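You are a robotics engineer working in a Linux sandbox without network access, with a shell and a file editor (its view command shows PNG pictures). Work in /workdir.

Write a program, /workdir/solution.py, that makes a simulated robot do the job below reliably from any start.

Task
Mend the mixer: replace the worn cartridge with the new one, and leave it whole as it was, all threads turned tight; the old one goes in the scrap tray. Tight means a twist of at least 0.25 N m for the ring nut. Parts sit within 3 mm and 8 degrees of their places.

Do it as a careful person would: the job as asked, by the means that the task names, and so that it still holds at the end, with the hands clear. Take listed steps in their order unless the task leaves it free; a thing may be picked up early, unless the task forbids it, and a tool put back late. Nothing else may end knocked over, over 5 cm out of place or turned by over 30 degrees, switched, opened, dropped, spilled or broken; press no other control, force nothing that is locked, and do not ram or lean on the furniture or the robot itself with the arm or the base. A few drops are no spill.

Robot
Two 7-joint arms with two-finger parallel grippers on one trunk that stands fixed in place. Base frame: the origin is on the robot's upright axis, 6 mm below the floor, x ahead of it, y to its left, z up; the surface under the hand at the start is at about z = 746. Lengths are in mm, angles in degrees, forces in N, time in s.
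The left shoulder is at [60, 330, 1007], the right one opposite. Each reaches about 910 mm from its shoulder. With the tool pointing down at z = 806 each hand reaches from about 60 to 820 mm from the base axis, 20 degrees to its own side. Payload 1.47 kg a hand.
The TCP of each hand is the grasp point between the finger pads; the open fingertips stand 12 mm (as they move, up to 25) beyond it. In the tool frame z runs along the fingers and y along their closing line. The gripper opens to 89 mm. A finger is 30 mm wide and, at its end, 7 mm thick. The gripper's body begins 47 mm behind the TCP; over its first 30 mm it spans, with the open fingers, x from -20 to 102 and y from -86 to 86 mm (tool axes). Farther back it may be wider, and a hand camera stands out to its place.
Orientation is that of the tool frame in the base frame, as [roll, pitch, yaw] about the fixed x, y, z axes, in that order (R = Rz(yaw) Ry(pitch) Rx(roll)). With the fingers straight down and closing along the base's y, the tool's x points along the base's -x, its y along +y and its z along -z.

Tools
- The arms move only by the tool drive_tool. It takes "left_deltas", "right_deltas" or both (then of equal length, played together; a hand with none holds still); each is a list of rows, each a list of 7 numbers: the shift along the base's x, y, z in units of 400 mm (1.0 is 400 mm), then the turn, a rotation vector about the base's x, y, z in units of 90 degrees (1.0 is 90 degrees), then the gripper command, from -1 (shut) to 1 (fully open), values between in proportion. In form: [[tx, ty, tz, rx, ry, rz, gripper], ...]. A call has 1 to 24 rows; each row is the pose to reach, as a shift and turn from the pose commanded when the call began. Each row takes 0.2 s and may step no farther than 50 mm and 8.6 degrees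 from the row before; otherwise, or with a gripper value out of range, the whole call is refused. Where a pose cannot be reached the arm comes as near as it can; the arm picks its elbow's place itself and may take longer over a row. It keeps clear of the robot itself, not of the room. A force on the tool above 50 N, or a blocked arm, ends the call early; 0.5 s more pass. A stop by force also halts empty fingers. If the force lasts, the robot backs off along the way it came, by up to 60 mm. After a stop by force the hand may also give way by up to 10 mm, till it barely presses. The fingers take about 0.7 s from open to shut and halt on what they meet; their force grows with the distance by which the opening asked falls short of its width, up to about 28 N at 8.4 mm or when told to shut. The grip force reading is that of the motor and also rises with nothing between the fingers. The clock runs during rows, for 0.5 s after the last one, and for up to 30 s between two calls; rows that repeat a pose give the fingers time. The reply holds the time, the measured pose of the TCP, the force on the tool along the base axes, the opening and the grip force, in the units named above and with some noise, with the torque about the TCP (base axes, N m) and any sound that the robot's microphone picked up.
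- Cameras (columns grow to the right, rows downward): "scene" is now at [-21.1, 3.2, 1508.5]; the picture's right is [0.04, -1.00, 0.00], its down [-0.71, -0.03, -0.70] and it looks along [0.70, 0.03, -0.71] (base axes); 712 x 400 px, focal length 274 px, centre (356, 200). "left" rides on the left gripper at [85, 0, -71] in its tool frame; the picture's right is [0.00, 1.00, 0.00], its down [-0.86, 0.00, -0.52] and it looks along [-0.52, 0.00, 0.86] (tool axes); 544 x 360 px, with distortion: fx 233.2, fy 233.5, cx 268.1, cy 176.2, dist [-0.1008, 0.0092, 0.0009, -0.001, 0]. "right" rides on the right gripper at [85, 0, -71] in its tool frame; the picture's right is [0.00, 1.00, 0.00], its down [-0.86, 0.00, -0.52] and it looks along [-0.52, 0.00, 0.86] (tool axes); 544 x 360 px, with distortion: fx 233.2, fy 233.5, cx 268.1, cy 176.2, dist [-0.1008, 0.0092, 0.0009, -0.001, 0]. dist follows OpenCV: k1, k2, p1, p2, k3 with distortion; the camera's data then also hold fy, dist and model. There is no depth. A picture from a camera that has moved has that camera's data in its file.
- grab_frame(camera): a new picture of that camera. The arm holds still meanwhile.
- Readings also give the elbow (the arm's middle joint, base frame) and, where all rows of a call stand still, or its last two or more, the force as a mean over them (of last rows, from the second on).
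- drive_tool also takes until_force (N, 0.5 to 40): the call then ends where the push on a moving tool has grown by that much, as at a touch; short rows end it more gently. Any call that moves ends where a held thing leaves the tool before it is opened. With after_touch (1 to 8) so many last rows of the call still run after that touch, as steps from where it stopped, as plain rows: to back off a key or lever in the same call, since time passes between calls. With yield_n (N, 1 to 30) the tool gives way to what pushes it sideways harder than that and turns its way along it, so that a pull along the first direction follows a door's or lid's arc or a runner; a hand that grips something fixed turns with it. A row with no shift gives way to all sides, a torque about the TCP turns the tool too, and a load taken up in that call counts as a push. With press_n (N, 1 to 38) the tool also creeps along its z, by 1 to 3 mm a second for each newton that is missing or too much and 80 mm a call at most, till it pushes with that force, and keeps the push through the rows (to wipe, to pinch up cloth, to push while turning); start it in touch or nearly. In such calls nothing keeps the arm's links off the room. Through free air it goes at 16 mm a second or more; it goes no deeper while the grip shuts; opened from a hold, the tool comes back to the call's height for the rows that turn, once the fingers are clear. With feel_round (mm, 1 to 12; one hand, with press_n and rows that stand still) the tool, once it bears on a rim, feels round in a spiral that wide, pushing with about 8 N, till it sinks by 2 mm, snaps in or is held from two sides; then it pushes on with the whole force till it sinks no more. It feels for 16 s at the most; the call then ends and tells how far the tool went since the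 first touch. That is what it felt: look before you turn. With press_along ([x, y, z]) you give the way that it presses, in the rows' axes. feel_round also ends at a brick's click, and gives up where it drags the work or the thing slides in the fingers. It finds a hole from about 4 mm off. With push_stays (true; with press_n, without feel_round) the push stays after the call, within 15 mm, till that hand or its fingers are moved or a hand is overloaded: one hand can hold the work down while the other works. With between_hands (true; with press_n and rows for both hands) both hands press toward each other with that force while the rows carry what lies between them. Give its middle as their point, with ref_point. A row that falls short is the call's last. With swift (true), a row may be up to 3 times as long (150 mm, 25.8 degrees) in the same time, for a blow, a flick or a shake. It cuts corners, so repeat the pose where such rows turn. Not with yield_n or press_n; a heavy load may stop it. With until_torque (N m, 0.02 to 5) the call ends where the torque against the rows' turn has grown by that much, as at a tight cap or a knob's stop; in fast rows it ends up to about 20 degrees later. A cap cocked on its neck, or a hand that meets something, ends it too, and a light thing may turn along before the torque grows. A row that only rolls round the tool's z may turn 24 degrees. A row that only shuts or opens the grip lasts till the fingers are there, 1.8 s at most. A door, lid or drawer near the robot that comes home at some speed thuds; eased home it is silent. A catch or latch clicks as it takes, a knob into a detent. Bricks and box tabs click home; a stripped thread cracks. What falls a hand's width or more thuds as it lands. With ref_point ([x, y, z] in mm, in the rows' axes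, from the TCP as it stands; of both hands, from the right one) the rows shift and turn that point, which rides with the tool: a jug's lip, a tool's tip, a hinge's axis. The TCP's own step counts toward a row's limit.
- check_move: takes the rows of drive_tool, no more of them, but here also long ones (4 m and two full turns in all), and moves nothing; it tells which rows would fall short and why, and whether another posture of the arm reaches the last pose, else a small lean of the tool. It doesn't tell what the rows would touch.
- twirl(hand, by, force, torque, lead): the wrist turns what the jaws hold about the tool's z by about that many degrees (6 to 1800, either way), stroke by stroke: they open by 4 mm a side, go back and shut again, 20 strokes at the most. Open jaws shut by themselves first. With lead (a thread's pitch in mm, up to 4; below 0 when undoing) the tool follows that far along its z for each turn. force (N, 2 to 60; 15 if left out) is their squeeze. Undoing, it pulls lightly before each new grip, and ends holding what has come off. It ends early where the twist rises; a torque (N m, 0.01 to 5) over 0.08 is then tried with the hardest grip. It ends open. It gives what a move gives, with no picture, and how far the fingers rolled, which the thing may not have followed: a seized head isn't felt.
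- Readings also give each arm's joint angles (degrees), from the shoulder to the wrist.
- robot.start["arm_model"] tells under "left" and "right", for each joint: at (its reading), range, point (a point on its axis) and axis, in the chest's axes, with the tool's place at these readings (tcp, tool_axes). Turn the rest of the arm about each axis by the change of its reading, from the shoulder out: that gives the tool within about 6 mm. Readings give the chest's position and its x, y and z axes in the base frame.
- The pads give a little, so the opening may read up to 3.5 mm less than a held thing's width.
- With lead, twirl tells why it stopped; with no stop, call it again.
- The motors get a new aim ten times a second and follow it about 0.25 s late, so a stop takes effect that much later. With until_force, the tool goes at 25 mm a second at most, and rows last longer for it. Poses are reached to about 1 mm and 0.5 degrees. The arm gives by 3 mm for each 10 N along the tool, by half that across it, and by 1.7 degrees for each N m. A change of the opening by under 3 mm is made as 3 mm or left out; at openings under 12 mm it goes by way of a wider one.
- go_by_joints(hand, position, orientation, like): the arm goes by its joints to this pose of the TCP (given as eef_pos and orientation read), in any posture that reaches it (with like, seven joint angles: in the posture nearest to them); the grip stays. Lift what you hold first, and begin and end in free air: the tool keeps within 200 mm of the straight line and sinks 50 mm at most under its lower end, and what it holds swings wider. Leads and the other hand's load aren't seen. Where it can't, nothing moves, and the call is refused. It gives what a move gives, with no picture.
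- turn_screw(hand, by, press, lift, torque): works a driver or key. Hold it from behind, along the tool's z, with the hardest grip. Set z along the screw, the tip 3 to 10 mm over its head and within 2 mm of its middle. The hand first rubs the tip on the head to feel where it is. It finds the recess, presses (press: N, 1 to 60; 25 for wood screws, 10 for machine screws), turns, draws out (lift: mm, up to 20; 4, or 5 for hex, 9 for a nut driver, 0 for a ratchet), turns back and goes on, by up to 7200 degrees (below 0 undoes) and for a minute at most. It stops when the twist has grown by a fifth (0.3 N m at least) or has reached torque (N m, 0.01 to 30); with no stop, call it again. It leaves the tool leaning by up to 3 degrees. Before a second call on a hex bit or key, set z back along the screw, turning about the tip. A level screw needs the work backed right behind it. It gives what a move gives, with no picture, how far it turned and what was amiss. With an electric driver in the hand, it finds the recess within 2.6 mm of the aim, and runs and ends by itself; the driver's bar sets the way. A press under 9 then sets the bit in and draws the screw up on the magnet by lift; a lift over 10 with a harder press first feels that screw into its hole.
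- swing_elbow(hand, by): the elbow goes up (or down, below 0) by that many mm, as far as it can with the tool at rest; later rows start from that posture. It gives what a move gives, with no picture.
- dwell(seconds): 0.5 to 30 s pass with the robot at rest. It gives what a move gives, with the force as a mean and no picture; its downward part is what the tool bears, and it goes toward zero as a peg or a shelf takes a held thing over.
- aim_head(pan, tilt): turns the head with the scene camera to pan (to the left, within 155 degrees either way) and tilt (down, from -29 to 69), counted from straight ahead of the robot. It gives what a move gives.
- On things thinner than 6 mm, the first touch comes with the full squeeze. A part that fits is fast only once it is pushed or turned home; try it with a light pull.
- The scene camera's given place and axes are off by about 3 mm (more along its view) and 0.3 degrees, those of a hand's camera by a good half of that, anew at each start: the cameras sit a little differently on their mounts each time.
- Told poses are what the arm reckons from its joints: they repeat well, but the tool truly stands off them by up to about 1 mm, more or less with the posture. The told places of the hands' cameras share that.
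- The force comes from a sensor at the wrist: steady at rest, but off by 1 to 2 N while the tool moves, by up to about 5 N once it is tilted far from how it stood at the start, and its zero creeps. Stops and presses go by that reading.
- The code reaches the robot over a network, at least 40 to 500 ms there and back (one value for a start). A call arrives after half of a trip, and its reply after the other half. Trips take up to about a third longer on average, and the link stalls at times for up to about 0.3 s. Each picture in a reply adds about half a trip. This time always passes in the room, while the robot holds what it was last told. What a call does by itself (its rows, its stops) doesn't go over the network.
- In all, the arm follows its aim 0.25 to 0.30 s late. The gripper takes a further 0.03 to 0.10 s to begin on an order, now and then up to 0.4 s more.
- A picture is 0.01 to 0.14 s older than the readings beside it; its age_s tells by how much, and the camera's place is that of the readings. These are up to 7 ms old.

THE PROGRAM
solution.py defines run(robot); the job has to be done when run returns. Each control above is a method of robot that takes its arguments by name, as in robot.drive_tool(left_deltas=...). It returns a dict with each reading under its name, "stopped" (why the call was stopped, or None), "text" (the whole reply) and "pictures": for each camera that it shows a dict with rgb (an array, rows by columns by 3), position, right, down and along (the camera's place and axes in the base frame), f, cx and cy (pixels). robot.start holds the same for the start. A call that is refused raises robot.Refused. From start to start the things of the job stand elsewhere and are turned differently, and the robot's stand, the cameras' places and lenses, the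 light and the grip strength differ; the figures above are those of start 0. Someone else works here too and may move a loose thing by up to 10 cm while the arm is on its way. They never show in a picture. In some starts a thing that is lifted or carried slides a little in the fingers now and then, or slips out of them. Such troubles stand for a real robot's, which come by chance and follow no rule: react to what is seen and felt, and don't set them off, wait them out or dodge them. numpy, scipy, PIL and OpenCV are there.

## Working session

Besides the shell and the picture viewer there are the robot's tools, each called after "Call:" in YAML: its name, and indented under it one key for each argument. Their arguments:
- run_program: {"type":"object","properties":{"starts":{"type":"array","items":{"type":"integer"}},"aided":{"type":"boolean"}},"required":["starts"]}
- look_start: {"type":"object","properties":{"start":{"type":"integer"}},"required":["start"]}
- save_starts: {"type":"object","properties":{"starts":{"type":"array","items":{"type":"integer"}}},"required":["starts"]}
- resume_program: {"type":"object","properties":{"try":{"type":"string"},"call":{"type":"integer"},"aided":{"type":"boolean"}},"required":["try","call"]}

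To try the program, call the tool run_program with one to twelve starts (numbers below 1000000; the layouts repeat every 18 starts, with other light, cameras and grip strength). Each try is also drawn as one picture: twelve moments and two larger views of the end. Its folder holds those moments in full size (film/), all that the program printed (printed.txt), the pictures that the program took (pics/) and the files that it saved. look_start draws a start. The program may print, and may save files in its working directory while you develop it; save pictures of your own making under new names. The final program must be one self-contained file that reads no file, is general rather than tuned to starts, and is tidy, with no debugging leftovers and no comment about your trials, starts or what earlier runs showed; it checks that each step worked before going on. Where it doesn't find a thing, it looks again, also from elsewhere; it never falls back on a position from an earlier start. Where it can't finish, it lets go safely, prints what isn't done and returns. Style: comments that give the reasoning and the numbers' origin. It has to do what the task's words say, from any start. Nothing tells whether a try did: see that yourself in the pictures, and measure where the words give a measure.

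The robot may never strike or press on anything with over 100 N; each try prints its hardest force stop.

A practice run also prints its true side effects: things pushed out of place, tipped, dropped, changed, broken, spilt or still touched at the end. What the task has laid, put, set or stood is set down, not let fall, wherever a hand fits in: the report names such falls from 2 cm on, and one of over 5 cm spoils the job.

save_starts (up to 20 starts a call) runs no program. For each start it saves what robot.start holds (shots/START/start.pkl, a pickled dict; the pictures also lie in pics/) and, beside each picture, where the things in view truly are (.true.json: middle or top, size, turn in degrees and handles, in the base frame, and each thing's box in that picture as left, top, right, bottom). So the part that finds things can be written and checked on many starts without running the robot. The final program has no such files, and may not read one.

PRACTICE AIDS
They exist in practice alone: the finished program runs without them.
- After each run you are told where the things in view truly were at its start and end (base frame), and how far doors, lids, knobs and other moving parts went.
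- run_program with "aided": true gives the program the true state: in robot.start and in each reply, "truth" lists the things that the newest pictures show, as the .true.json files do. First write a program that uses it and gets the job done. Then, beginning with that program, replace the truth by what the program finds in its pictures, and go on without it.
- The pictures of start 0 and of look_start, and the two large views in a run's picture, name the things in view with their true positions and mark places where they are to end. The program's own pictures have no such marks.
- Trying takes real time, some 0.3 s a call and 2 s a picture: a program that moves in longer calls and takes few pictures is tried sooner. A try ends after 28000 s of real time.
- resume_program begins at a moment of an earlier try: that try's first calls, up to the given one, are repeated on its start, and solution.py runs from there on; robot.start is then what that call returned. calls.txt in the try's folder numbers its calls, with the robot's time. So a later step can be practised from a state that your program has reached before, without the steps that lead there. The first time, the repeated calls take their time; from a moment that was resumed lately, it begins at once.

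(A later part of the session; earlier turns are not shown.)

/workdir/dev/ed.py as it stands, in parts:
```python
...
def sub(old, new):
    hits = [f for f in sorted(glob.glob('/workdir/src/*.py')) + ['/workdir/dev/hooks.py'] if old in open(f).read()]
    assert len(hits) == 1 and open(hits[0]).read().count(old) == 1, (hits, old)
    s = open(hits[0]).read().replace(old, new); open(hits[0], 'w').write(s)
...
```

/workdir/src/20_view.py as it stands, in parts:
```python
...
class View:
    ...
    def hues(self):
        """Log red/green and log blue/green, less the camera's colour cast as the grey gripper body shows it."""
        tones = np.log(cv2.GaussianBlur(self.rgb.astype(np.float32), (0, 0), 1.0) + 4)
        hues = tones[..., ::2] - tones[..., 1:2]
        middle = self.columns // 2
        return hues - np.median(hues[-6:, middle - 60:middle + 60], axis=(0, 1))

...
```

```bash
cd /workdir; cat src/40_hand.py src/50_bench.py
```

```text
# ---------------------------------------------------------------------------------------------------------------- arms

WIDE = 89.0           # the gripper's full opening
TOUCH = 3.0           # the least push that stands out from the 1 to 2 N by which the reading is off in motion


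def gripper_boxes(opening):
    """Half of the tool in its own axes, from its told sizes: two corners and a mesh width for each box."""
    half, tip = opening / 2, tip_reach(opening)
    return [((-15, half, tip - 14), (15, half + 8, tip), 7),               # fingertip
            ((-15, half, tip - 42), (15, half + 12, tip - 14), 8),         # finger
            ((-18, half, tip - 62), (18, half + 24, tip - 42), 10),        # knuckle
            ((-24, 0, -77), (24, 54 + 0.75 * half, -45), 10),              # body and links
            ((20, 0, -100), (106, 28, -44), 13),                           # camera
            ((-45, 0, -300), (45, 55, -77), 20)]                           # wrist


@cache
def gripper_points(opening):
    points = []
    for low, high, step in gripper_boxes(opening):
        points += itertools.product(*(np.linspace(a, b, math.ceil((b - a) / step) + 1) for a, b in zip(low, high)))
    return np.vstack([points, np.multiply(points, [1, -1, 1])])


def gripper_meets(points, opening, margin=1.0):
    folded = np.column_stack([points[:, 0], np.abs(points[:, 1]), points[:, 2]])
    return any(((folded + margin > low) & (folded - margin < high)).all(1).any()
               for low, high, _ in gripper_boxes(opening))


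Wrist = collections.namedtuple('Wrist', 'bend side roll')


class Hand:
    """One arm: its last readings, its reach, its camera and its moves."""

    # From the arm model: the two long links, the angle at which the forearm's axis is cranked off its link, and the
    # way from the wrist sideways and then along the tool to the TCP.
    UPPER_ARM, FOREARM, CRANK, WRIST_SIDE, WRIST_BACK = 297.7, 351.2, 12.7, 76.0, 247.0

    def __init__(self, robot, side):
        self.robot, self.side, self.sign = robot, side, 1 if side == 'left' else -1
        self.shoulder = np.add(robot.start['arm_model'][side]['point'][0], robot.start['chest position'])
        self.rest = tool_pose((330, 400 * self.sign, 1050), 0)             # before its shoulder, clear of the other arm
        self.opening, self.told = WIDE, ''
        self.load = self.mount = self.rest_joints = None
        self.misses = []                                                   # tool poses that came to nothing
        self.note(robot.start)
        self.idle_force = self.force
        self.told_mount = inv(self.pose) @ camera_pose(robot.start['pictures'][side])

    def note(self, reply):
        """Takes in a reply. Fingers that shut to less than a cartridge's stem (8 mm) have lost their load."""
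        def read(name):
            return np.array(reply[f'{self.side}_{name}'], float)

        self.pose = frame(read('eef_pos'), Rotation.from_euler('xyz', read('orientation'), degrees=True).as_matrix())
        self.force, self.width, self.joints = read('wrist_force'), float(read('grip_width')), read('joint angles')
        self.stopped = reply['stopped']
        self.told += reply['text']
        if self.load and self.width < 5:
            self.load.pose = self.pose @ inv(self.load.grip)
            self.load = None
            raise Lost

    def look(self):
        picture = self.robot.grab_frame(camera=self.side)['pictures'][self.side]
        tool = camera_pose(picture) @ inv(self.told_mount)
        if self.mount is None and self.width > WIDE - 1:
            self.mount = true_mount(View(picture, tool, self.told_mount, self.width))
        return View(picture, tool, self.told_mount if self.mount is None else self.mount, self.width)

    def is_out(self):
        return apart(self.pose, self.rest) > 30

    def points(self, opening=0):
        """The tool, opened at least so far, and what it carries, in the tool's axes."""
        points = gripper_points(round(max(self.width, opening)))
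        return np.vstack([points, moved(inv(self.load.grip), self.load.shape.points)]) if self.load else points

    def spare_reach(self, pose):
        """How many mm the arm has left before it is stretched."""
        along = pose[:3, 2]
        flange = place_of(pose) - self.WRIST_BACK * along - self.shoulder
        axial = flange @ along
        return self.UPPER_ARM + self.FOREARM - math.hypot(axial, norm(flange - axial * along) - self.WRIST_SIDE)

    def within_reach(self, pose):
        """Leans the tool away from the shoulder, degree by degree, till twice the arm model's error of 6 mm is to
        spare: a stretched elbow may snap through and stick."""
        across = np.cross(place_of(pose) - self.shoulder, UP)
        for _ in range(50):
            if self.spare_reach(pose) < 12:
                pose = turn(across / norm(across), place_of(pose)) @ pose
        return pose

    def wrist(self, pose):
        """With the elbow up: how far the wrist is bent and to which side, and the last joint's angle."""
        along = pose[:3, 2]
        flange = wrist = place_of(pose) - self.WRIST_BACK * along - self.shoulder
        for _ in range(3):
            span = np.clip(norm(wrist), self.FOREARM - self.UPPER_ARM + 1, self.FOREARM + self.UPPER_ARM - 1)
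            pitch = (math.asin(wrist[2] / norm(wrist)) - math.radians(self.CRANK)
                     - math.acos((span ** 2 + self.FOREARM ** 2 - self.UPPER_ARM ** 2) / (2 * span * self.FOREARM)))
            outward = at(wrist, 0) / norm(wrist[:2])
            forearm = math.cos(pitch) * outward + math.sin(pitch) * UP
            link = forearm - (forearm @ along) * along
            wrist = flange - self.WRIST_SIDE * link / norm(link)
        down = along @ (math.sin(pitch) * outward - math.cos(pitch) * UP)
        aside = outward[0] * along[1] - outward[1] * along[0]
        return Wrist(math.degrees(math.acos(forearm @ along)), bearing((down, aside)), bearing(link @ pose[:3, :2]))

    def twisted(self):
        """Whether the elbow has snapped through (it is straight at 22 degrees) or the wrist has flipped, so that
        planned poses are out of reach."""
        return self.joints[3] < 24 or abs(self.sign * self.joints[6] - self.wrist(self.pose).roll) > 80

    def line(self, start, end, step):
        """Poses from start to end, at most `step` mm and 7.5 degrees (a row may turn 8.6) apart. They roll the way
        that keeps the last joint inside its range."""
        tilt = swing_between(start[:3, 2], end[:3, 2])
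        roll, shift = -heading_of(inv(turn(tilt) @ start) @ end), place_of(end) - place_of(start)
        if abs(roll) > 20:
            sweep = wrap(bearing(place_of(end) - self.shoulder) - bearing(place_of(start) - self.shoulder))
            roll -= 360 * round((self.sign * self.joints[6] + roll - sweep - self.wrist(end).roll) / 360)
        count = max(1, math.ceil(norm(shift) / step), math.ceil(math.hypot(roll, norm(tilt)) / 7.5))
        return [frame(place_of(start) + share * shift, (turn(share * tilt) @ start @ turn(-share * roll * UP))[:3, :3])
                for share in np.arange(1, count + 1) / count]

    def drive(self, poses, **options):
        """A row for each pose, in drive_tool's units and 24 to a call. False if they were stopped."""
        start = self.pose
        for first in range(0, len(poses), 24):
            chunk = poses[first:first + 24]
            rows = [np.r_[(place_of(pose) - place_of(start)) / 400, rotvec_of(pose @ inv(start)) / 90,
                          2 * self.opening / WIDE - 1].tolist() for pose in chunk]
            self.note(self.robot.drive_tool(**{f'{self.side}_deltas': rows}, **options))
            if self.stopped:
                if self.load and 'left the tool' in str(self.stopped):     # let the fingers show whether it is gone
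                    self.open_to(0)
                return False
            start = chunk[-1]
        return True

    def go(self, pose, step=20.0):
        return self.drive(self.line(self.pose, pose, step))

    def open_to(self, opening):
        self.opening = float(np.clip(opening, 0, WIDE))
        self.drive([self.pose])

    def settle(self, pose, within=0.35):
        """Creeps to a pose; False if something keeps it well off. A move ends up to 1 mm off as the joints stick, so
        small errors are taken up in part only, lest the tool hunt to and fro."""
        for _ in range(5):
            off, askew = place_of(pose) - place_of(self.pose), rotvec_of(pose @ inv(self.pose))
            error = max(norm(off * [1, 1, 0.5]), 0.7 * norm(askew))        # a degree is 0.7 mm at a cartridge's foot
            nudge = frame(0.75 * off) @ turn(0.75 * askew, place_of(self.pose)) @ self.pose
            poses = self.line(self.pose, pose, 5) if error > 2 else [nudge]
            if error < within or not self.drive(poses, until_force=TOUCH + 1):
                break
        return norm(place_of(pose) - place_of(self.pose)) < 2.5

    def sink(self, depth, beyond=0.0):
        """Goes down by `depth`, and slowly by `beyond` more, till something is felt. True if it was."""
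        slow = raised(self.pose, -max(depth - 4, 0) if beyond else -depth)
        poses = self.line(self.pose, slow, 4) + self.line(slow, raised(self.pose, -depth - beyond), 1.5)
        return not self.drive(poses, until_force=TOUCH)

    def strain(self, way, limit, done):
        """Pulls (way 1) or pushes (-1) along the vertical till done(mm gone, load) or the load passes `limit`.
        The arm is a spring: a step of 3 mm adds about 4 N. Under load it also sags sideways, which would jam the part,
        so each step takes out the side force (by the told give of 0.15 mm a newton) and some of the drift."""
        start, shifted, turned = self.pose, np.zeros(3), np.zeros(3)
        for count in range(45):
            force, gone = self.force - self.idle_force, place_of(self.pose) - place_of(start)
            finished = done(way * gone[2], -way * force[2])
            if finished or -way * force[2] > limit or (count and self.stopped):
                break
            shift, tilt = at(0.15 * force - 0.4 * gone, 3 * way), 0.4 * rotvec_of(start @ inv(self.pose))
            shifted, turned = shifted + shift, turned + tilt
            self.go(frame(shift) @ turn(tilt, place_of(self.pose)) @ self.pose, step=1.6)
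        if not self.stopped:                                               # take back what the tool hasn't followed
            self.go(frame(gone[2] * UP - shifted) @ turn(-turned, place_of(self.pose)) @ self.pose, step=6)
        return finished

    def pull_free(self, limit):
        """True once the tool has risen by more than the pads give and nothing holds it back. Out at the tap the
        shoulder's motor lifts only some 20 N; with the elbow swung aside, its bearings take a share of the load."""
        def pull():
            return self.strain(1, limit, lambda gone, load: gone > 4 and load < 2)

        free = pull()
        if not free:
            self.note(self.robot.swing_elbow(hand=self.side, by=-90))
            free = pull()
            self.note(self.robot.swing_elbow(hand=self.side, by=90))
        return free

    def twirl(self, **arguments):
        self.told = ''
        self.note(self.robot.twirl(hand=self.side, **arguments))


# ------------------------------------------------------------------------------------------- getting about and finding

TALLEST = 70          # of the loose parts, a cartridge: one that someone has moved may stand anywhere
SLIDE = 16            # extra room under a carried part: a cartridge that slides off its neck hangs on by its stem
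CAMERA_TILT = 31      # between a hand camera's view and its tool's z


class Bench:
    """Both arms and what they know of the table. The hand nearer to the tap is the fitter."""

    def __init__(self, robot):
        self.robot, self.table = robot, Table()
        self.hands = [Hand(robot, 'right'), Hand(robot, 'left')]
        self.tap = self.fitter = None
        self.tray = Tray()

    def on_tap(self, pose):
        """Over the tap's bore, and well above its plate."""
        return apart(pose, self.tap.pose) < 20 and pose[2, 3] > self.table.level + 40

    def obstacles(self, hand):
        """The relief, 9 mm wider, since the arm lags and cuts corners."""
        return cv2.dilate(self.table.relief([hand.load]), disc(7))

    def route(self, hand, goal, margin):
        """Poses up, across and down, at 200 mm a second, or half of that with a load."""
        poses = hand.line(hand.pose, goal, 15)
        if not alike(hand.pose, goal, 12, 12):
            relief, points = np.maximum(self.obstacles(hand), TALLEST), hand.points()
            level = max(pose[2, 3] + margin - self.table.clearance(moved(pose, points), relief)
                        for pose in [hand.pose] + poses)
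            up, over = (hand.within_reach(raised(end, max(level - end[2, 3], 0))) for end in (hand.pose, goal))
            poses = [pose for start, end in ((hand.pose, up), (up, over), (over, goal))
                     for pose in hand.line(start, end, 20 if hand.load else 40) + [end]]
        return poses + [goal]

    def travel(self, hand, goal, opening=None):
        """Goes to a pose in free air, once the other arm has made way; if that fails, or twists the arm at the first
        go, higher up and by way of the rest pose. Empty fingers change their opening only at the goal, since they may
        start beside something."""
        for other in self.hands:
            if other is not hand and other.is_out() and not other.load:
                self.retire(other)
        for again, margin in enumerate((9 + SLIDE if hand.load else 9, 45, 90)):
            free = hand.drive(self.route(hand, goal, margin))
            if free and norm(place_of(hand.pose) - place_of(goal)) < 6 and (again or not hand.twisted()):
                break
            self.retire(hand)
        else:
            raise Trouble(f'the {hand.side} hand does not get to {place_of(goal).round()}')
        if opening is not None and not hand.load and abs(hand.width - opening) > 1:
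            hand.open_to(opening)

    def retire(self, hand):
        """Takes the hand to its rest pose, where there is room to bring the arm back into its first posture."""
        if not any(hand.drive(self.route(hand, hand.rest, margin)) for margin in (25, 60, 120)):
            raise Trouble(f'the {hand.side} arm is held up: {hand.stopped}')
        if hand.rest_joints is None:
            hand.rest_joints = hand.joints
        elif np.abs(hand.joints - hand.rest_joints).max() > 40:
            angles = Rotation.from_matrix(hand.rest[:3, :3]).as_euler('xyz', degrees=True)
            with contextlib.suppress(self.robot.Refused):                  # with a load there may be no way round
                hand.note(self.robot.go_by_joints(hand=hand.side, position=place_of(hand.rest).tolist(),
                                                  orientation=angles.tolist(), like=hand.rest_joints.tolist()))

    def nearest_hand(self, point):
        """A hand that is out already is preferred, and one that carries something stays at work."""
        return min(self.hands, key=lambda hand: (not hand.load, norm(hand.shoulder - point) - 120 * hand.is_out()))

    def look_down(self, hand, over, height):
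        """A picture straight down from over a place, or from as near it as the arm gets (380 to 760 mm from its
        shoulder). The camera then stands 36 mm farther out than the TCP."""
        way = at(over, 0) - at(hand.shoulder, 0)
        place = at(hand.shoulder, self.table.level + height) + way * np.clip(norm(way) - 36, 380, 760) / norm(way)
        self.travel(hand, hand.within_reach(tool_pose(place, bearing(way), CAMERA_TILT)), WIDE)
        return hand.look()

    def look_close(self, hand, point, side):
        """A slanting picture of a point from 160 mm off, or from higher up where something is in the way."""
        back = frame((-20, 0, -75))
        axes = hand.within_reach(tool_pose(point, bearing(point - hand.shoulder) + side) @ back)[:3, :3]
        tool = frame(point, axes) @ back
        room = self.table.clearance(moved(tool, hand.points(WIDE)), self.obstacles(hand))
        self.travel(hand, hand.within_reach(raised(tool, max(15 - room, 0))), WIDE)
        return hand.look()

    def survey(self):
        """Charts the table from above the card's top, with three pictures for each half of the arms' reach, and three
        more if they don't show the tap. Gives the tap's scale and the pictures."""
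        views = []
        for stations in (((520, 330), (740, 300), (660, 60)), ((450, 120), (620, 480), (800, 150))):
            views += [self.look_down(hand, (x, hand.sign * y), 315) for hand in self.hands for x, y in stations]
            self.table.chart(views)
            scale = self.measure_tap(views)
            if scale:
                self.table.chart(views)                                    # anew, with the table's true height
                self.table.enter(self.tap)
                return scale, views
        raise Trouble('the tap is not to be seen')

    def measure_tap(self, views):
        """Only the real tap, and none of its drawings on the card, matches in all views at once. Three close pictures
        from all round then give its place, its scale and the table's height. Gives the scale, or None."""
        def fit(pose, views):
            return whole.fit(pose, views, [slide(10 * UP), grow(0.06, place_of(pose))], (7, 6, 5, *REACHES))

        whole = Thing('tap', WHOLE_TAP, SLATE, (48, 4), range(0, 360, 6))
        for view in reversed(views):
            pose, _ = whole.search([view], self.table.top(100), whole.rests())
            if pose is not None:
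                pose, match = fit(fit(pose, [view])[0], views + [view])
                if match > SURE:
                    break
        else:
            return None
        self.fitter = hand = min(self.hands, key=lambda hand: apart(pose, frame(hand.shoulder)))
        away = bearing(place_of(pose) - hand.shoulder)
        place = moved(standing(moved(pose, 168 * UP), away), -20 * X)      # the fingertips 15 mm over the lever
        close = []
        for side in (-120, 120, 0):
            self.travel(hand, hand.within_reach(tool_pose(place, away + side)))
            close.append(hand.look())
        pose, match = fit(pose, close)
        if match < FOUND:
            return None
        scale, self.table.level = pose[2, 2:]
        self.tap = Thing('tap', TAP, SLATE, (48, 4), (), scale)
        self.tap.pose = standing(place_of(pose), heading_of(pose))
        return scale

    def sightings(self, thing, views, places):
        """Poses and their matches, the best first.
        It may be raised or propped up on something if that matches clearly better, but not sunk into the table."""
        finds = []
        for guess in thing.guesses(views, places):
            ways, fits = [slide(3 * UP), swing(3 * X, place_of(guess)), swing(3 * Y, place_of(guess))], []
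            for count, trust in ((0, 1), (1, 0.95), (3, 0.85)):            # more freedom always matches a little better
                pose, match = thing.fit(guess, views, ways[:count])
                sunk = thing.heights(pose).min() < self.table.level - 4
                fits.append((0 if sunk else trust * match, pose, match))
            finds.append(max(fits, key=lambda fit: fit[0])[1:])
        return sorted((find for find in finds if find[1] > CONFIRMED), key=lambda find: -find[1])

    def confirm(self, thing, pose, sides):
        """Looks closely at a sighting, which also shows what face is up. Likenesses in the edges of the tap or the card
        seldom match from both sides, but a pose under or among those has to be beyond doubt."""
        middle = moved(pose, thing.shape.points).mean(0)
        hand, places, low = self.nearest_hand(middle), self.table.top(), self.table.relief([thing]) < Table.LOW
        try:
            views = [self.look_close(hand, middle, side) for side in sides]
        except Trouble:                                                    # out of reach
            return False
        for pose, match in self.sightings(thing, views, places[norm((places - middle)[:, :2], axis=1) < 55]):
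            worst = min(thing.fit(pose, [view], reaches=REACHES[-2:])[1] for view in views)
            in_the_open = low[self.table.index(moved(pose, thing.shape.points))].mean() > 0.5
            plain = tilt_of(pose) < 5 if self.on_tap(pose) else in_the_open
            if match > ((FOUND + CONFIRMED) / 2 if plain else SURE) and worst > (CONFIRMED + LIKELY) / 2:
                thing.pose = pose
                return True
        return False

    def find(self, thing):
        """Looks for a thing that isn't where it was: over that place, then a picture's width farther round it, and so
        on. Pictures come in pairs, 130 mm apart, to see round what stands in the way."""
        middle, thing.strayed = place_of(self.tap.pose if thing.pose is None else thing.pose), True
        places = self.table.top() if thing.pose is None else self.table.top(12)
        stations = ((-40, 0), (-170, 0), (-130, 260), (-130, -260), (60, 260), (60, -260), (-130, -560), (-130, 560),
                    (0, 0))
        for station, sides in zip(stations, itertools.cycle([(-100, 100), (150, 40), (-150, -40)])):
            over = at(np.clip(middle[:2] + station, (400, -480), (800, 480)), middle[2])
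            hand = self.nearest_hand(over)
            views = [self.look_down(hand, over + side * 65 * Y, 190) for side in SIDES]
            poses = [pose for pose, _ in self.sightings(thing, views, places)]
            elsewhere = [pose for pose in poses if apart(pose, poses[0]) > TALLEST]
            if any(self.confirm(thing, pose, sides) for pose in poses[:1] + elsewhere[:1]):
                return
        raise Trouble(f'the {thing.name} is not to be found')

    def check(self, thing, view, least=CONFIRMED):
        """Corrects a thing's pose from one picture. False if it is not within 30 mm of where it was thought to be."""
        rests = thing.rests() if tilt_of(thing.pose) < 3 else [frame(axes=thing.pose[:3, :3])]
        places = place_of(thing.pose) + [(x, y, 0) for x in range(-30, 31, 2) for y in range(-30, 31, 2)]
        (pose, match), found = thing.fit(thing.pose, [view]), thing.search([view], places, rests)
        if found[1] > FOUND and thing.shape.score(found[0], [view]) > thing.shape.score(pose, [view]) + 5:
            pose, match = found
        if match > least:
            thing.pose = pose
        return match > least

    def follow(self, thing, view):
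        """Brings a thing's pose up to date, by a search if need be. False if it has moved."""
        before = thing.pose
        if not self.check(thing, view):
            self.find(thing)
        return apart(thing.pose, before) < 12
```

```bash
cd /workdir; cat src/60_plan.py
```

```text
# ------------------------------------------------------------------------------------------------------------ planning

Move = collections.namedtuple('Move', 'cost hand grip target')
Push = collections.namedtuple('Push', 'cost hand start end')
Peek = collections.namedtuple('Peek', 'cost hand tool')


class Planner(Bench):
    """Chooses hands, grips and places. Costs are counted in degrees of the tool's lean."""

    def holder(self, part):
        return next((hand for hand in self.hands if hand.load is part), None)

    def forget_misses(self):
        """False if there were none."""
        there_were = any(hand.misses for hand in self.hands)
        for hand in self.hands:
            hand.misses.clear()
        return there_were

    def tap_things(self):
        return [self.tap] + [thing for thing in self.table.things if self.on_tap(thing.pose)]

    def hover(self, part):
        """The part's pose 9 mm over all that is on the tap."""
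        top = max(thing.heights().max() for thing in self.tap_things() if thing is not part)
        return raised(part.home, top + 9 - part.home[2, 3])

    def targets(self, part, goal):
        """Poses for the part at its goal, each with a cost. In the tray it may rest on whichever face is down."""
        if goal == 'tap':
            return [(0, part.home)]
        if goal == 'table':
            return self.free_places(part, [turn(heading_of(part.home) * UP)], [self.fitter])
        face = min((np.eye(4), part.lying, part.upturned), key=lambda face: abs(tilt_of(face) - tilt_of(part.pose)))
        return [(0, raised(self.tray.pose, TRAY_FLOOR) @ turn(heading * UP) @ face) for heading in range(0, 360, 15)]

    def free_places(self, part, rests, hands):
        """For each way of resting, the best place and its cost: with 60 mm all round for the gripper, 360 to 620 mm
        from these hands' shoulders, where an upright tool turns freely, and else near the tap."""
        room = self.table.distance_from(self.table.relief([part]))
        places = self.table.places(room > 35)[::3]
        cost = 0.05 * norm(places - place_of(self.tap.pose), axis=1)
        for hand in hands:
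            reach = norm((places - hand.shoulder)[:, :2], axis=1)
            cost += np.abs(reach - np.clip(reach, 360, 620))
        targets = []
        for rest in rests:
            gaps = room[self.table.index(places[:, None] + moved(rest, part.shape.points[::8]))].min(1)
            costs = cost + np.maximum(60 - gaps, 0) + 0.1 * abs(wrap(heading_of(rest) - heading_of(rests[0])))
            targets.append((costs.min(), frame(places[costs.argmin()]) @ rest))
        return targets

    def shared_places(self, part, like):
        """Free places that both hands reach, for the part tilted as in the pose `like` and turned any way."""
        rest = raised(frame(axes=like[:3, :3]), -(part.shape.points @ like[2, :3]).min())
        return self.free_places(part, [turn(more * UP) @ rest for more in range(0, 360, 30)], self.hands)

    def reliefs(self, part, at_tap=False):
        """What is in the way of a hand that takes the part, and the same with 12 mm to spare."""
        relief = self.table.relief([part] + (self.tap_things() if at_tap else []))
        return relief, cv2.dilate(relief, disc(9))

    def effort(self, hand, tool, opening, reliefs, rise=60):
        """How awkward a pose is; infinite if the hand can't take it and rise from it, or has failed there three times.
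        The lean is bounded by the camera and the wrist coming down to the table, the roll by the last joint's 175
        degrees. A wrist that is nearly straight, or bent to the far side, flips over."""
        lean = math.degrees(math.atan2(tool[2, 0], -tool[2, 2]))
        if abs(tool[2, 1]) > math.sin(math.radians(20)) or not -48 < lean < 69:
            return math.inf
        wrist, spare = hand.wrist(tool), min(hand.spare_reach(tool), hand.spare_reach(raised(tool, rise)))
        if abs(wrist.roll) > 165 or wrist.bend < 12 or abs(wrist.side) > 110 or spare < 6:
            return math.inf
        points = moved(tool, gripper_points(round(opening)))
        blocked, cramped = (self.table.clearance(points, relief) < -Table.CELL for relief in reliefs)
        misses = sum(alike(tool, miss, 20, 25) for miss in hand.misses)
        if blocked or misses > 2:
            return math.inf
        sight = moved(tool, np.linspace(place_of(hand.told_mount), tip_reach(opening) * UP, 20))
        hidden = self.table.clearance(sight, reliefs[1]) < -Table.CELL
        drawbacks = sum([cramped, hidden, misses])
        return abs(lean) + 0.08 * abs(wrist.roll) + max(30 - spare, 25 - wrist.bend, 0) + 30 * drawbacks

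    def plan(self, part, targets, to_tap=False, grips=None, pose=None):
        """The hand, grip and target that are easiest at both ends, from where the part is or from a supposed pose.
        None if there are none."""
        def setting(at_tap):
            return part.span, self.reliefs(part, at_tap), self.hover(part)[2, 3] - part.home[2, 3] if at_tap else 60

        holder, pose = (self.holder(part), part.pose) if pose is None else (None, pose)
        from_tap = self.on_tap(pose) and not holder
        hands = [self.fitter] if from_tap or to_tap else self.hands
        start, end = setting(from_tap), setting(to_tap)
        if holder:
            starts = [(0, holder, part.grip)] if holder in hands else []
        else:
            starts = [(cost + self.effort(hand, pose @ grip, *start) + 15 * (hand is not self.fitter), hand, grip)
                      for cost, grip in (part.grips(from_tap, to_tap) if grips is None else grips)
                      if part.clears_ground(grip, pose) for hand in hands]
        best = Move(math.inf, None, None, None)
        for first, hand, grip in sorted(starts, key=lambda option: option[0]):
            for cost, target in targets:
                if first + cost < best.cost:
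                    move = Move(first + cost + self.effort(hand, target @ grip, *end), hand, grip, target)
                    best = move if move.cost < best.cost else best
        return best if best.hand else None

    def plan_passing(self, part, pose):
        return self.plan(part, [(0, pose)], grips=part.passing_grips, pose=pose)

    def peeks(self, ring):
        """Poses with the camera 60 mm from the ring, where its lead-in is 5 pixels wide. The tool leans till the
        fingertips are as far over the table as the camera's housing."""
        top, reliefs = at(place_of(ring.pose), ring.heights().max()), self.reliefs(ring)
        for hand, side in itertools.product(self.hands, range(0, 360, 15)):
            tool = tool_pose(moved(standing(top, side), (36, 0, 48)), side, -28) @ frame(-place_of(hand.told_mount))
            effort = self.effort(hand, tool, WIDE, reliefs)
            if effort < math.inf:
                yield Peek(effort - 15 * hand.is_out(), hand, tool)

    def pushes(self, part):
        """Pushes of 45 mm by the shut fingertips, which begin 5 mm behind the part and low enough not to tip it.
        The cheapest leave it with the most room, and nearer to the robot."""
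        reliefs = self.reliefs(part)
        room = self.table.distance_from(reliefs[0] > Table.LOW)
        points, middle = moved(part.pose, part.shape.points), moved(part.pose, 0.4 * part.tall * UP)
        tall = np.ptp(points[:, 2])
        height = points[:, 2].min() + min(0.45 * tall, 9)
        for course, aside in itertools.product(range(0, 360, 15), (0, -10, 10)):
            way, across = turn(course * UP)[:3, :2].T
            now, *later = (self.table.clearance(points + gone * way, reliefs[0]) for gone in (0, 15, 30, 45))
            if min(later) < min(now, -4) - 1.5:                            # it would run into something
                continue
            back = (points[np.abs((points - middle) @ across - aside) < 18] @ way).min()
            gain = room[self.table.index(points + 45 * way)].mean() - 12 * way[0]
            for side, lean, cant in itertools.product(range(0, 360, 30), (0, 12, -12, 28, -28, 45, 60), (0, -19, 19)):
                tip = tool_pose(middle + aside * across, course + side, lean) @ turn(cant * X)
                tool = tip @ frame(-tip_reach(0) * UP)
                fingers = moved(tool, gripper_points(0))
                low = fingers[:, 2].min()
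                front = (fingers[fingers[:, 2] < low + tall] @ way).max()
                if front > middle @ way + 25:                              # the camera or the body would come first
                    continue
                start = frame((back - 5 - front) * way + (height - low) * UP) @ tool
                stops = [frame(gone * way) @ start for gone in (0, 25, 50)]
                for hand in self.hands:
                    effort = max(self.effort(hand, stop, 0, reliefs) for stop in stops)
                    if effort < math.inf:
                        cost = effort + abs(cant) + 0.3 * abs(side % 180 - 90) + 2 * abs(aside) - 2 * gain
                        yield Push(cost, hand, start, stops[-1])
```

```bash
cd /workdir; cat src/70_job.py
```

```text
# ------------------------------------------------------------------------------------------------------------- the job

PITCH = 1.5           # of the ring nut's thread
HARDEST = 37          # just over the 35 N that a push fit may take
SEATED = 2.5          # how far over its place a part may be seen; the task allows 3 mm


class Job(Planner):
    """Moves the parts between tap, table and tray."""

    def __init__(self, robot):
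        super().__init__(robot)
        self.todo = ['finding the things, and so the whole repair']

    def mend(self):
        scale, views = self.survey()
        lever, dome, ring, nut, worn, new = parts = make_parts(scale)
        for part in parts:
            part.home = raised(self.tap.pose, part.seat)
        for part in (lever, dome, ring, nut, worn):
            part.pose = part.home
            self.table.enter(part)
        for thing in (self.tray, new):
            sightings = self.sightings(thing, views, self.table.top())
            thing.pose = next((pose for pose, match in sightings if match > FOUND), None)
            if thing.pose is None:
                self.find(thing)
            self.table.enter(thing)

        steps = [(part, 'table') for part in (lever, dome, ring, nut)] + [(worn, 'tray')]
        steps += [(part, 'tap') for part in (new, nut, ring, dome, lever)]
        self.todo = [f'{part.name} to the {goal}' for part, goal in steps]
        for part, goal in steps:
            self.bring(part, goal)
            del self.todo[0]

        self.todo = ['making sure that the worn cartridge is still in the tray']
        view = self.look_down(self.nearest_hand(place_of(worn.pose)), place_of(worn.pose) - 50 * X, 190)
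        for thing in (self.tray, worn):
            self.follow(thing, view)
        if not self.tray.holds(worn):
            self.bring(worn, 'tray')

    def bring(self, part, goal):
        """Keeps at it: a fallen part may need four moves, and may fall again. To park it, any place will do."""
        self.forget_misses()
        for _ in range(20):
            try:
                if self.advance(part, goal):
                    return
            except Lost:
                self.find(part)
            if goal == 'table' and not self.holder(part) and not self.on_tap(part.pose):
                return
        raise Trouble(f'the {part.name} does not get to the {goal}')

    def advance(self, part, goal):
        """Takes the part to its goal if one grip serves at both ends. True once it has been seen to be there."""
        if isinstance(part, StopRing) and part.strayed and not self.on_tap(part.pose):
            self.inspect(part)
        move = self.plan(part, self.targets(part, goal), goal == 'tap')
        if not move:
            if goal == 'tray' and not self.holder(part) and self.tray.holds(part):
                return True
        elif not self.take(part, move):
            return False
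        elif goal != 'tap':
            return self.set_down(part, move.hand, move.target, goal == 'tray')
        elif self.slide_on(part, move.hand):
            return self.fasten(part, move.hand)
        self.rearrange(part)
        return False

    def rearrange(self, part):
        """Makes a part easier to take, by the first of these that can be done: standing it where both hands reach,
        passing it from hand to hand to turn it over, moving it as it lies to where one of those is easiest, and
        pushing it into the open. If none can, the grips that have failed get another go."""
        def onward(pose):
            move = self.plan(part, upright, pose=pose) or self.plan_passing(part, pose)
            return move.cost if move else 500

        upright, held = self.shared_places(part, part.home), self.holder(part)
        move = self.plan(part, upright)
        passing = None if move or held else self.plan_passing(part, part.pose)
        if not move and not passing:
            places = self.shared_places(part, turn(180 * X) @ inv(part.grip) if held else part.pose)
            move = self.plan(part, [(cost + onward(pose), pose) for cost, pose in places])
        if move:
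            if self.take(part, move):
                self.set_down(part, move.hand, move.target)
        elif passing:
            if self.take(part, passing):
                self.hand_over(part, passing.hand)
        elif held:
            raise Trouble(f'there is no place to set the {part.name} down')
        elif not self.push_out(part) and not self.forget_misses():
            raise Trouble(f'no hand can get at the {part.name}')

    def take(self, part, move):
        if not move.hand.load:
            tool, way = part.pose @ move.grip, self.take_off if self.on_tap(part.pose) else self.pick_up
            if not way(part, move.hand, move.grip):
                move.hand.misses.append(tool)
        return move.hand.load is part

    def grasp(self, part, hand):
        """Shuts the fingers; their opening tells whether they have the part by its wall (the pads give a little)."""
        hand.idle_force = hand.force
        hand.open_to(0)
        if not part.width - 2.5 < hand.width < 2 * part.radius + 3.5:
            hand.open_to(part.span)
            return False
        held = inv(hand.pose) @ part.pose                                  # the pads push it to the middle
        part.grip, hand.load = inv(frame(-held[1, 3] * Y) @ held), part
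        return True

    def regard(self, part, view):
        """Finds how the part sits in the fingers now: it may have slid as far as the pads reach, and tipped or spun by
        20 degrees. The grip as it was is kept unless another matches clearly better. False if nothing matches."""
        pose, (ahead, across, along) = view.tool @ inv(part.grip), view.tool[:3, :3].T
        middle = moved(pose, (part.band + 5) * UP)
        keyed = len(part.headings) > 1 and tilt_of(part.grip) > 100        # from the foot, fingers may hide its spin
        shifts = np.array([a * ahead + b * along for a in range(-10, 11) for b in range(-12, 25)])
        guesses = []
        for tip, spin in itertools.product(range(-20, 21, 5), range(-18, 19, 3) if keyed else [0]):
            turned = turn(tip * across, middle) @ pose @ turn(spin * UP)
            scores = part.shape.scores(turned, [view], shifts)
            guesses.append((scores.max(), frame(shifts[scores.argmax()]) @ turned))
        guesses.sort(key=lambda guess: -guess[0])
        few = [slide(ahead), slide(0.3 * across)] + ([swing(4 * pose[:3, 2], middle)] if keyed else [])
        kept, match = part.shape.fit(pose, [view], few, (2, 1.5, 1.5))
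        slid, better = max((part.shape.fit(guess, [view], few + [slide(2 * along), swing(4 * across, middle)])
                            for _, guess in guesses[:4]), key=lambda find: find[1])
        part.grip = inv(slid if better > match + 0.08 else kept) @ view.tool
        return max(match, better) > LIKELY

    # At the table

    def pick_up(self, part, hand, grip):
        """It is looked at from 25 mm above and again between the fingers, since someone may move it at any time.
        The two pictures together also give its height. If it is off by more than the fingers' room, the caller plans
        anew."""
        planned = part.pose
        rise = part.heights().max() + 25 - moved(planned @ grip, gripper_points(round(part.span)))[:, 2].min()
        self.travel(hand, hand.within_reach(raised(planned @ grip, rise)), part.span)
        views = [hand.look()]
        known = self.check(part, views[0], LIKELY)
        if known and alike(part.pose, planned, 6, 10):
            planned = part.pose
            clear = hand.settle(hand.within_reach(raised(planned @ grip, rise - 15)), 1.0) and not hand.sink(rise - 18)
            views.append(hand.look())
            known = clear and self.check(part, views[1])
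            part.pose = part.fit(part.pose, views, [slide(UP)])[0]
            if known and alike(part.pose, planned, 4, 10):
                known = hand.settle(part.pose @ grip) and self.grasp(part, hand)
        if not known:
            self.find(part)
        return hand.load is part

    def set_down(self, part, hand, target, in_tray=False):
        """Lowers the part till it bears, lets go and looks that it stands there."""
        rise = 9 + SLIDE + (TRAY_RIM if in_tray else 0)
        self.travel(hand, raised(target @ part.grip, rise))
        view = hand.look()
        seen = self.regard(part, view)
        if in_tray and not self.follow(self.tray, view):
            return False
        if self.effort(hand, target @ part.grip, part.span, self.reliefs(part)) == math.inf:
            return False                                                   # it has slid so far that the plan is void
        self.travel(hand, raised(target @ part.grip, rise))
        touched = hand.sink(rise, 10)
        pose = hand.pose @ inv(part.grip)
        if seen and (not touched or pose[2, 3] > target[2, 3] + 6):
            if not in_tray:                                                # this is not the bare table after all
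                self.table.known[self.table.index(moved(pose, part.shape.points))] = 0
            return False
        part.pose, hand.load = frame(at(place_of(pose), target[2, 3]), target[:3, :3]), None
        hand.open_to(part.span)
        hand.go(raised(hand.pose, 30))
        view = hand.look()
        self.follow(part, view)
        if in_tray:
            self.follow(self.tray, view)
        return not in_tray or self.tray.holds(part)

    def inspect(self, ring):
        """Sees whether a ring that had to be looked for has turned over. If it is not lying flat, or the camera has no
        room there, it is first laid on a free place."""
        for _ in range(5):
            peek = min(self.peeks(ring), key=lambda peek: peek.cost, default=None)
            if not peek or self.holder(ring) or 8 < tilt_of(ring.pose) < 172:
                self.rearrange(ring)
                continue
            _, hand, tool = peek
            self.travel(hand, raised(tool, 50), WIDE)
            if self.follow(ring, hand.look()) and not hand.sink(50) and ring.read_face(hand.look()):
                break
            hand.misses.append(tool)
        ring.strayed = False

    def hand_over(self, part, giver):
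        """The hands meet in front of the chest with their fingers crossed, the part's top toward the taker."""
        def come(hand, pose):
            """The last joint is set with the tool upright, where its angle is known; then the tool swings out."""
            self.travel(hand, plumb(pose))
            hand.go(pose)

        taker = next(hand for hand in self.hands if hand is not giver)
        meeting = frame((430, 0, self.table.level + 190)) @ turn(90 * giver.sign * X)
        tools = [meeting @ turn(spin * UP) @ part.grip for spin in range(0, 360, 10)]
        come(giver, min(tools, key=lambda tool: tool[2, 2] - 0.05 * tool[2, 0]))   # fingers down, or else camera up
        self.regard(part, giver.look())
        pose = giver.pose @ inv(part.grip)
        tool = max((pose @ grip for grip in part.second_grips(part.grip)), key=lambda tool: tool[0, 0], default=None)
        if tool is not None:
            come(taker, tool @ frame(-150 * UP))
            taker.open_to(part.span + 6)
            taker.settle(tool @ frame(-(part.tall + 10) * UP), 1.0)
            ways = [slide(2 * axis) for axis in (X, Y, UP)]                # the two arms' errors add up
            seen, match = part.shape.fit(pose, [taker.look()], ways, (8, 6, *REACHES))
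            part.pose = seen if match > FOUND else pose
            poses = taker.line(taker.pose, part.pose @ inv(pose) @ tool, 4)
            if taker.drive(poses, until_force=TOUCH + 2) and self.grasp(part, taker):
                giver.load = None
                giver.open_to(part.span)
            empty = taker if giver.load else giver
            empty.go(empty.pose @ frame(-60 * UP), step=10)
            empty.go(frame(110 * empty.sign * Y) @ empty.pose)
        for hand in sorted(self.hands, key=lambda hand: hand.load is part):
            hand.go(plumb(hand.pose))

    def push_out(self, part):
        """Slides a part that no grip can get at; False if no push can either.
        8 N move any of them, and stop the push if it is wedged."""
        push = min(self.pushes(part), key=lambda push: push.cost, default=None)
        if not push:
            return False
        _, hand, start, end = push
        hand.misses.append(start)
        self.travel(hand, raised(start, 60), 0)
        if not hand.sink(60):
            hand.drive(hand.line(hand.pose, end, 3), until_force=8)
        hand.go(frame(place_of(hand.pose) + 0.1 * (place_of(start) - place_of(end)), start[:3, :3]))
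        hand.go(raised(hand.pose, 60))
        self.find(part)
        return True

    # At the tap

    def take_off(self, part, hand, grip):
        """The open fingers come down by feel from 8 mm over the stem. The part is lifted straight till it is clear."""
        top = max(thing.heights().max() for thing in self.tap_things())
        tool, rise = part.pose @ grip, top + 8 - part.pose[2, 3] - part.band
        self.travel(hand, raised(tool, rise), part.span)
        hand.settle(raised(tool, rise), 1.0)
        if hand.sink(rise - 2) or not hand.settle(tool) or not self.grasp(part, hand):
            self.find(part)
            return False
        if part.fixing == 'thread' and part.pose[2, 3] < part.home[2, 3] + part.laid:
            self.unscrew(part, hand)
        elif not hand.pull_free(HARDEST):
            hand.load = None
            raise Trouble(f'the {part.name} does not come off')
        hand.go(hand.within_reach(raised(hand.pose, (self.hover(part) @ part.grip)[2, 3] - hand.pose[2, 3])), step=7)
        return True

    def unscrew(self, nut, hand):
        """The thread is about four turns long; a call may run out of strokes before that."""
        hand.load = None                                                   # the fingers open between strokes
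        for _ in range(4):
            hand.twirl(by=-1440, force=30, lead=-PITCH)
            if 'come off' in hand.told:
                hand.opening, hand.load = 0.0, nut
                return
        raise Trouble('the ring nut does not come off')

    def slide_on(self, part, hand):
        """Lowers the part onto the tap, feeling round for the opening if it bears on a rim.
        False if it needs a new grip: it has slid too far in the fingers, or doesn't go on at the third go."""
        hover = self.hover(part)
        for _ in range(3):
            self.travel(hand, hand.within_reach(raised(hover @ part.grip, SLIDE)))
            seen = self.regard(part, hand.look())
            if not seen or hand.spare_reach(hover @ part.grip) < 3 or not part.leaves_foot_free(part.grip):
                break
            hand.settle(hover @ part.grip)
            hand.idle_force, hand.told = hand.force, ''
            hand.sink(part.gap(hand) - part.laid, part.laid + 4)
            if part.gap(hand) > part.laid:
                hand.drive([hand.pose] * 4, press_n=6, feel_round=3, press_along=[0, 0, -1])
                hand.sink(part.gap(hand) - part.laid, part.laid + 4)
            if part.gap(hand) < part.laid and (part.fixing != 'lug' or self.push_in(part, hand)):
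                return True
            hand.pull_free(25)
        return False

    def push_in(self, cartridge, hand):
        """Pushes against the seal's drag, with less than the 22 N at which the pads slide (two of them, 28 N, friction
        0.4). If the lug stands on the collar, 12 mm short of home, it is twisted to and fro till it finds its slot."""
        hand.strain(-1, 15, lambda gone, load: False)
        for twist in (7, -14, 24, -34):
            if cartridge.gap(hand) < 6:
                break
            poses = [turn(angle * UP, place_of(cartridge.home)) @ hand.pose for angle in np.linspace(0, twist, 24)]
            hand.drive(poses, press_n=9, press_along=[0, 0, -1])
        return cartridge.gap(hand) < SEATED

    def fasten(self, part, hand):
        """Lets go of a part that has slid on and makes it fast. True if it is, and is seen to sit at its height."""
        part.pose, hand.load = raised(part.home, max(part.gap(hand), 0)), None
        hand.open_to(part.span)
        way = {'thread': self.tighten, 'snap': self.press_home}.get(part.fixing)
        fast = not way or way(part, hand)
        return self.seated(part, hand) and fast

    def tighten(self, nut, hand):
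        """0.38 N m lies well over the 0.25 asked for, and under the 0.48 at which the pads slip (22 N at the nut's
        radius). Should a weak grip not give that, a little less will do."""
        hand.settle(raised(nut.pose, -PITCH) @ nut.grip_from(heading_of(inv(nut.pose) @ hand.pose), 0, nut.band))
        for torque in (0.38, 0.38, 0.33, 0.29):
            hand.twirl(by=1440, force=20, lead=PITCH, torque=torque)
            if 'torque asked for' in hand.told:
                return True
        return False

    def press_home(self, part, hand):
        """The pads would slide on its wall, so the fingertips press on its top till it is heard to snap.
        A lean of 3 degrees gives the arm 13 mm more reach up there."""
        hand.go(hand.within_reach(raised(hand.pose, part.tall + 6)))
        hand.open_to(part.pressed_at)
        tool = tool_pose(place_of(part.pose), heading_of(hand.pose), 3)
        hand.settle(raised(tool, part.tall + 5) @ frame(-tip_reach(part.pressed_at) * UP), 0.8)
        hand.idle_force = hand.force
        hand.sink(0, 15)
        snapped = hand.strain(-1, HARDEST, lambda gone, load: 'snap' in hand.told)
        hand.go(hand.within_reach(raised(hand.pose, 8)))
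        return snapped

    def seated(self, part, hand):
        """Looks how high the part sits on the tap, since it may have slid in the fingers after it was last seen."""
        hand.open_to(part.span)
        rises = np.arange(-3, 20, 0.25)
        rise = rises[np.argmax(part.shape.scores(part.home, [hand.look()], np.outer(rises, UP)))]
        part.pose = part.home if rise <= SEATED else raised(part.home, rise)
        return rise <= SEATED

    def withdraw(self):
        """Sets down what is still held and takes both hands away."""
        for hand in self.hands:
            with contextlib.suppress(Trouble, Lost, self.robot.Refused):
                if hand.load:
                    self.rearrange(hand.load)
            with contextlib.suppress(Trouble, self.robot.Refused):
                hand.load = None
                hand.open_to(max(hand.opening, hand.width + 15))
                self.retire(hand)


def run(robot):
    job = Job(robot)
    try:
        job.mend()
    except (Trouble, robot.Refused) as trouble:
        print(f'Stopped: {trouble}. Not done: {"; ".join(job.todo)}.')
    job.withdraw()
```

```bash
cd /workdir; cat dev/t36.py; cat dev/reg.py; cat dev/regcmp.py; ls /tmp/*.json /tmp/*.pkl; cat dev/build.sh
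```

```text
from cover import *
seen=set(); R=[]; H=collections.defaultdict(list)
for d in runs('060','059','047','043','040','034','029'):
    s=d.split('start')[1]
    if s in seen: continue
    seen.add(s)
    try: L=session(d); T=things(L)
    except Exception: continue
    for k,e in enumerate(L[:48]):
        v=view(e); tones=np.log(cv2.GaussianBlur(v.rgb.astype(np.float32),(0,0),1.0)+4); h=tones[...,::2]-tones[...,1:2]
        body=np.median(h[-6:,212:332],axis=(0,1)); fin=np.median(h[v.cover==1],axis=0)
        m=np.log(np.median(cv2.GaussianBlur(v.rgb.astype(np.float32),(0,0),1.0)[v.cover==1],axis=0)); raw=m[::2]-m[1]
        R.append((s,*(body-fin),*(body-raw),np.exp(m[1])))
        kind,_,name=e['tag'].split('/')[-1].partition(' ')
        todo=[(name,np.array(L[k+1]['poses'][name]))] if kind=='pick_up' and k+1<len(L) and name in T else []
        if kind=='set_down' and not e['load'] and k+1<len(L): todo=[(name,np.array(L[k+1]['poses'][name]))]
        if k<6:
            P=next(x for x in L if 'new cartridge' in x['poses'])['poses']; todo=[(n,np.array(P[n])) for n in ('tap','scrap tray','new cartridge')]
        for n,P in todo:
            c=moved(P,T[n].circle)
            if v.shows(c).all(): H[n].append((s,h[v.index(c)],body,fin,raw))
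pickle.dump((R,H),open('/tmp/hues.pkl','wb'))
A=np.array([r[1:] for r in R if r[0]!='313']); print(np.percentile(A,[0.5,5,50,95,99.5],axis=0))
for n,v in H.items():
    print(n,len(v))
    for i,nm in ((2,'body'),(3,'fin'),(4,'raw')):
        M=np.array([np.median(x[1],axis=0)-x[i] for x in v if x[0]!='313' or i>2]); print('   ',nm,np.percentile(M,[0,50,100],axis=0).T.ravel(),M.std(0))
"""reg.py MODE OUT : offline regression (MODE check|find|survey)"""
from cover import *
import time
def err(T,P,t):
    pts=T.shape.points; c=moved(P,(pts.min(0)+pts.max(0))/2)
    yaw=abs(wrap(heading_of(P)-t['yaw']+90)) if len(T.headings)>1 and t.get('tilt',0)<20 and T.name!='scrap tray' else 0
    dt=abs(tilt_of(P)-t.get('tilt',0))
    if T.name=='stop ring': dt=min(dt,abs(180-dt))
    return [round(float(x),1) for x in (norm((c-t['centre'])[:2]),dt,yaw)]
mode=sys.argv[1]; out={}
for d in runs(*(sys.argv[3:] or ('029','03','040','042','043','044'))):
    try: L=session(d); j,T=job_of(d)
    except Exception as ex: continue
    n=collections.Counter()
    if mode=='survey':
        V=[view(x) for x in L[:6]]; j.table.things=[]; j.table.chart(V); j.table.enter(j.tap)
        for name in ('scrap tray','new cartridge'):
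            t=next((x for x in (seen_truth(e,name) for e in L[:20]) if x),None); T[name].pose=None; t0=time.process_time()
            S=j.sightings(T[name],V,j.table.top())
            if t: out[f'{os.path.basename(d)} 0 {name} survey']=[(round(m,2),err(T[name],P,t)) for P,m in S[:3]]+[round(time.process_time()-t0)]
        json.dump(out,open(sys.argv[2],'w')); continue
    k=0
    while k<len(L)-1:
        e=L[k]; tag=e['tag'].split('/')[-1]; kind,_,name=tag.partition(' '); k+=1
        if name not in T or name not in e.get('poses',{}): continue
        p=T[name]; p.pose=np.array(e['poses'][name]); key=f'{os.path.basename(d)} {k-1} {name} {kind}'
        if mode=='check' and kind in('pick_up','set_down') and not e['load']:
            t=seen_truth(e,name); n[name]+=1
            if t and n[name]<=(14 if name=='lever' else 3):
                ok=j.check(p,view(e)); out[key]=(bool(ok),err(p,p.pose,t))
        if mode=='find' and kind in('find','confirm') and L[k]['tag']==e['tag']:
            t=seen_truth(e,name) or seen_truth(L[k],name); V=[view(e),view(L[k])]; k+=1
            if not t or name=='worn cartridge' and d.count('044'): continue
            u=(name,kind,*np.round(np.array(t['centre'])/10)); n[u]+=1
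            if n[u]>1: continue
            places=j.table.top(12)
            if kind=='confirm':
                places=j.table.top(); places=places[norm((places-t['centre'])[:,:2],axis=1)<55]
                if not len(places) or norm((place_of(V[0].tool)-t['centre'])[:2])>130: continue
            t0=time.process_time(); S=j.sightings(p,V,places)
            S=S[:1]+[s for s in S if apart(s[0],S[0][0])>70][:1]
            out[key]=[(round(m,2),err(p,P,t)) for P,m in S]+[round(time.process_time()-t0)]
    json.dump(out,open(sys.argv[2],'w'))
print('done',mode,len(out))
import json,sys,collections,numpy as np
mode=sys.argv[1]; A,B=(json.load(open(f'/tmp/{mode}_{x}.json')) for x in (sys.argv[2:] or ('old','new')))
def good(e): return e[0]<8 and e[1]<25 and e[2]<10
def verdict(k,r):
    if mode=='check': return ('ok' if good(r[1]) else 'WRONG') if r[0] else ('miss' if r[1][0]<25 and r[1][1]<20 else 'gone')
    S=r[:-1]
    if k.endswith('find'): return 'none' if not S else 'ok' if S[0][1][0]<45 else 'second' if any(s[1][0]<45 for s in S) else 'WRONG'
    return 'none' if not S or S[0][0]<0.45 else 'ok' if good(S[0][1]) else 'WRONG'
K=[k for k in A if k in B]
for kind in sorted({k.split()[-1] for k in K}):
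    for D in A,B: print(kind,dict(collections.Counter(verdict(k,D[k]) for k in K if k.endswith(kind))), '' if mode=='check' else sum(D[k][-1] for k in K if k.endswith(kind)))
for k in K:
    if verdict(k,B[k]) not in ('ok','gone'): print(k.replace('_start',' '),verdict(k,A[k]),A[k][:1] if mode!='check' else '','->',verdict(k,B[k]),B[k][:2])
/tmp/check_new.json
/tmp/check_old.json
/tmp/conf.pkl
/tmp/fail0.pkl
/tmp/fail1.pkl
/tmp/fail2.pkl
/tmp/find_new.json
/tmp/find_old.json
/tmp/hues.pkl
/tmp/survey_new.json
/tmp/survey_old.json
cd /workdir
if [ "$1" = final ]; then cat src/*.py > solution.py; else cat src/*.py dev/hooks.py $@ > solution.py; fi
python3 -m py_compile solution.py && mkdir -p old/builds && cat src/*.py > old/builds/$(date +%d_%H%M%S).py; wc -l solution.py
```

```bash
cd /workdir; cat dev/ed.py; python3 - <<'E'
import sys; sys.path.insert(0,'dev')
from ed import *
sub('''        """Log red/green and log blue/green, less the camera's colour cast as the grey gripper body shows it."""''',
'''        """Log red/green and log blue/green, less the camera's colour cast as the fingers show it. They are nearly grey,
        with 6 % more red and 6 % less blue."""''')
sub('''        middle = self.columns // 2
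        return hues - np.median(hues[-6:, middle - 60:middle + 60], axis=(0, 1))''','''        return hues - np.median(hues[self.cover == 1], axis=0) + np.float32([0.06, -0.06])''')
E
sh dev/build.sh
cd dev; (timeout 3000 python3 reg.py survey /tmp/survey_x.json 029 03 040 042 043 044 060 > /tmp/survey_x.log 2>&1 &) ; timeout 560 python3 reg.py check /tmp/check_x.json; python3 regcmp.py check new x | head -30
```

```text
import glob
def sub(old, new):
    hits = [f for f in sorted(glob.glob('/workdir/src/*.py')) + ['/workdir/dev/hooks.py'] if old in open(f).read()]
    assert len(hits) == 1 and open(hits[0]).read().count(old) == 1, (hits, old)
    s = open(hits[0]).read().replace(old, new); open(hits[0], 'w').write(s)
def method(name, new, cls=None):
    """replaces a whole method or function"""
    import re
    for f in sorted(glob.glob('/workdir/src/*.py')):
        s = open(f).read(); k = s.find('class ' + cls) if cls else 0
        if k < 0: continue
        m = re.search(r'^( *)def ' + name + r'\(.*?\n(?:(?:\1 .*)?\n)*', s[k:], re.M)
        if m:
            old = m.group(0).rstrip('\n')
            open(f, 'w').write(s[:k] + s[k:].replace(old, new.strip('\n'), 1)); return
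    raise KeyError(name)
1755 solution.py
pick_up {'ok': 569, 'WRONG': 9, 'gone': 9, 'miss': 4} 
pick_up {'ok': 569, 'WRONG': 9, 'gone': 9, 'miss': 4} 
set_down {'ok': 279, 'WRONG': 1, 'miss': 2} 
set_down {'ok': 279, 'WRONG': 1, 'miss': 2} 
031 174 20 worn cartridge pick_up WRONG  -> WRONG [True, [3.5, 0.0, 178.7]]
031 179 19 worn cartridge pick_up WRONG  -> WRONG [True, [3.0, 0.0, 89.8]]
031 179 20 worn cartridge pick_up WRONG  -> WRONG [True, [3.0, 0.0, 91.3]]
032 181 29 worn cartridge pick_up WRONG  -> WRONG [True, [1.8, 0.0, 88.6]]
032 181 159 stop ring pick_up miss  -> miss [False, [0.2, 0.0, 0.0]]
033 183 19 worn cartridge pick_up WRONG  -> WRONG [True, [3.4, 0.0, 178.6]]
040 210 19 worn cartridge pick_up WRONG  -> WRONG [True, [2.8, 0.0, 178.5]]
040 210 20 worn cartridge pick_up WRONG  -> WRONG [True, [2.6, 0.0, 177.1]]
040 210 24 new cartridge pick_up WRONG  -> WRONG [True, [2.0, 0.0, 93.8]]
040 212 18 worn cartridge set_down WRONG  -> WRONG [True, [3.3, 0.0, 178.7]]
040 212 19 worn cartridge pick_up WRONG  -> WRONG [True, [2.3, 0.0, 174.6]]
040 220 38 dome pick_up miss  -> miss [False, [0.5, 0.0, 0.0]]
040 220 43 dome pick_up miss  -> miss [False, [0.4, 0.0, 0.0]]
040 220 56 lever set_down miss  -> miss [False, [4.1, 1.7, 0.0]]
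040 220 65 lever set_down miss  -> miss [False, [6.6, 0.2, 0.0]]
043 223 20 new cartridge pick_up miss  -> miss [False, [1.9, 0.0, 2.0]]
```

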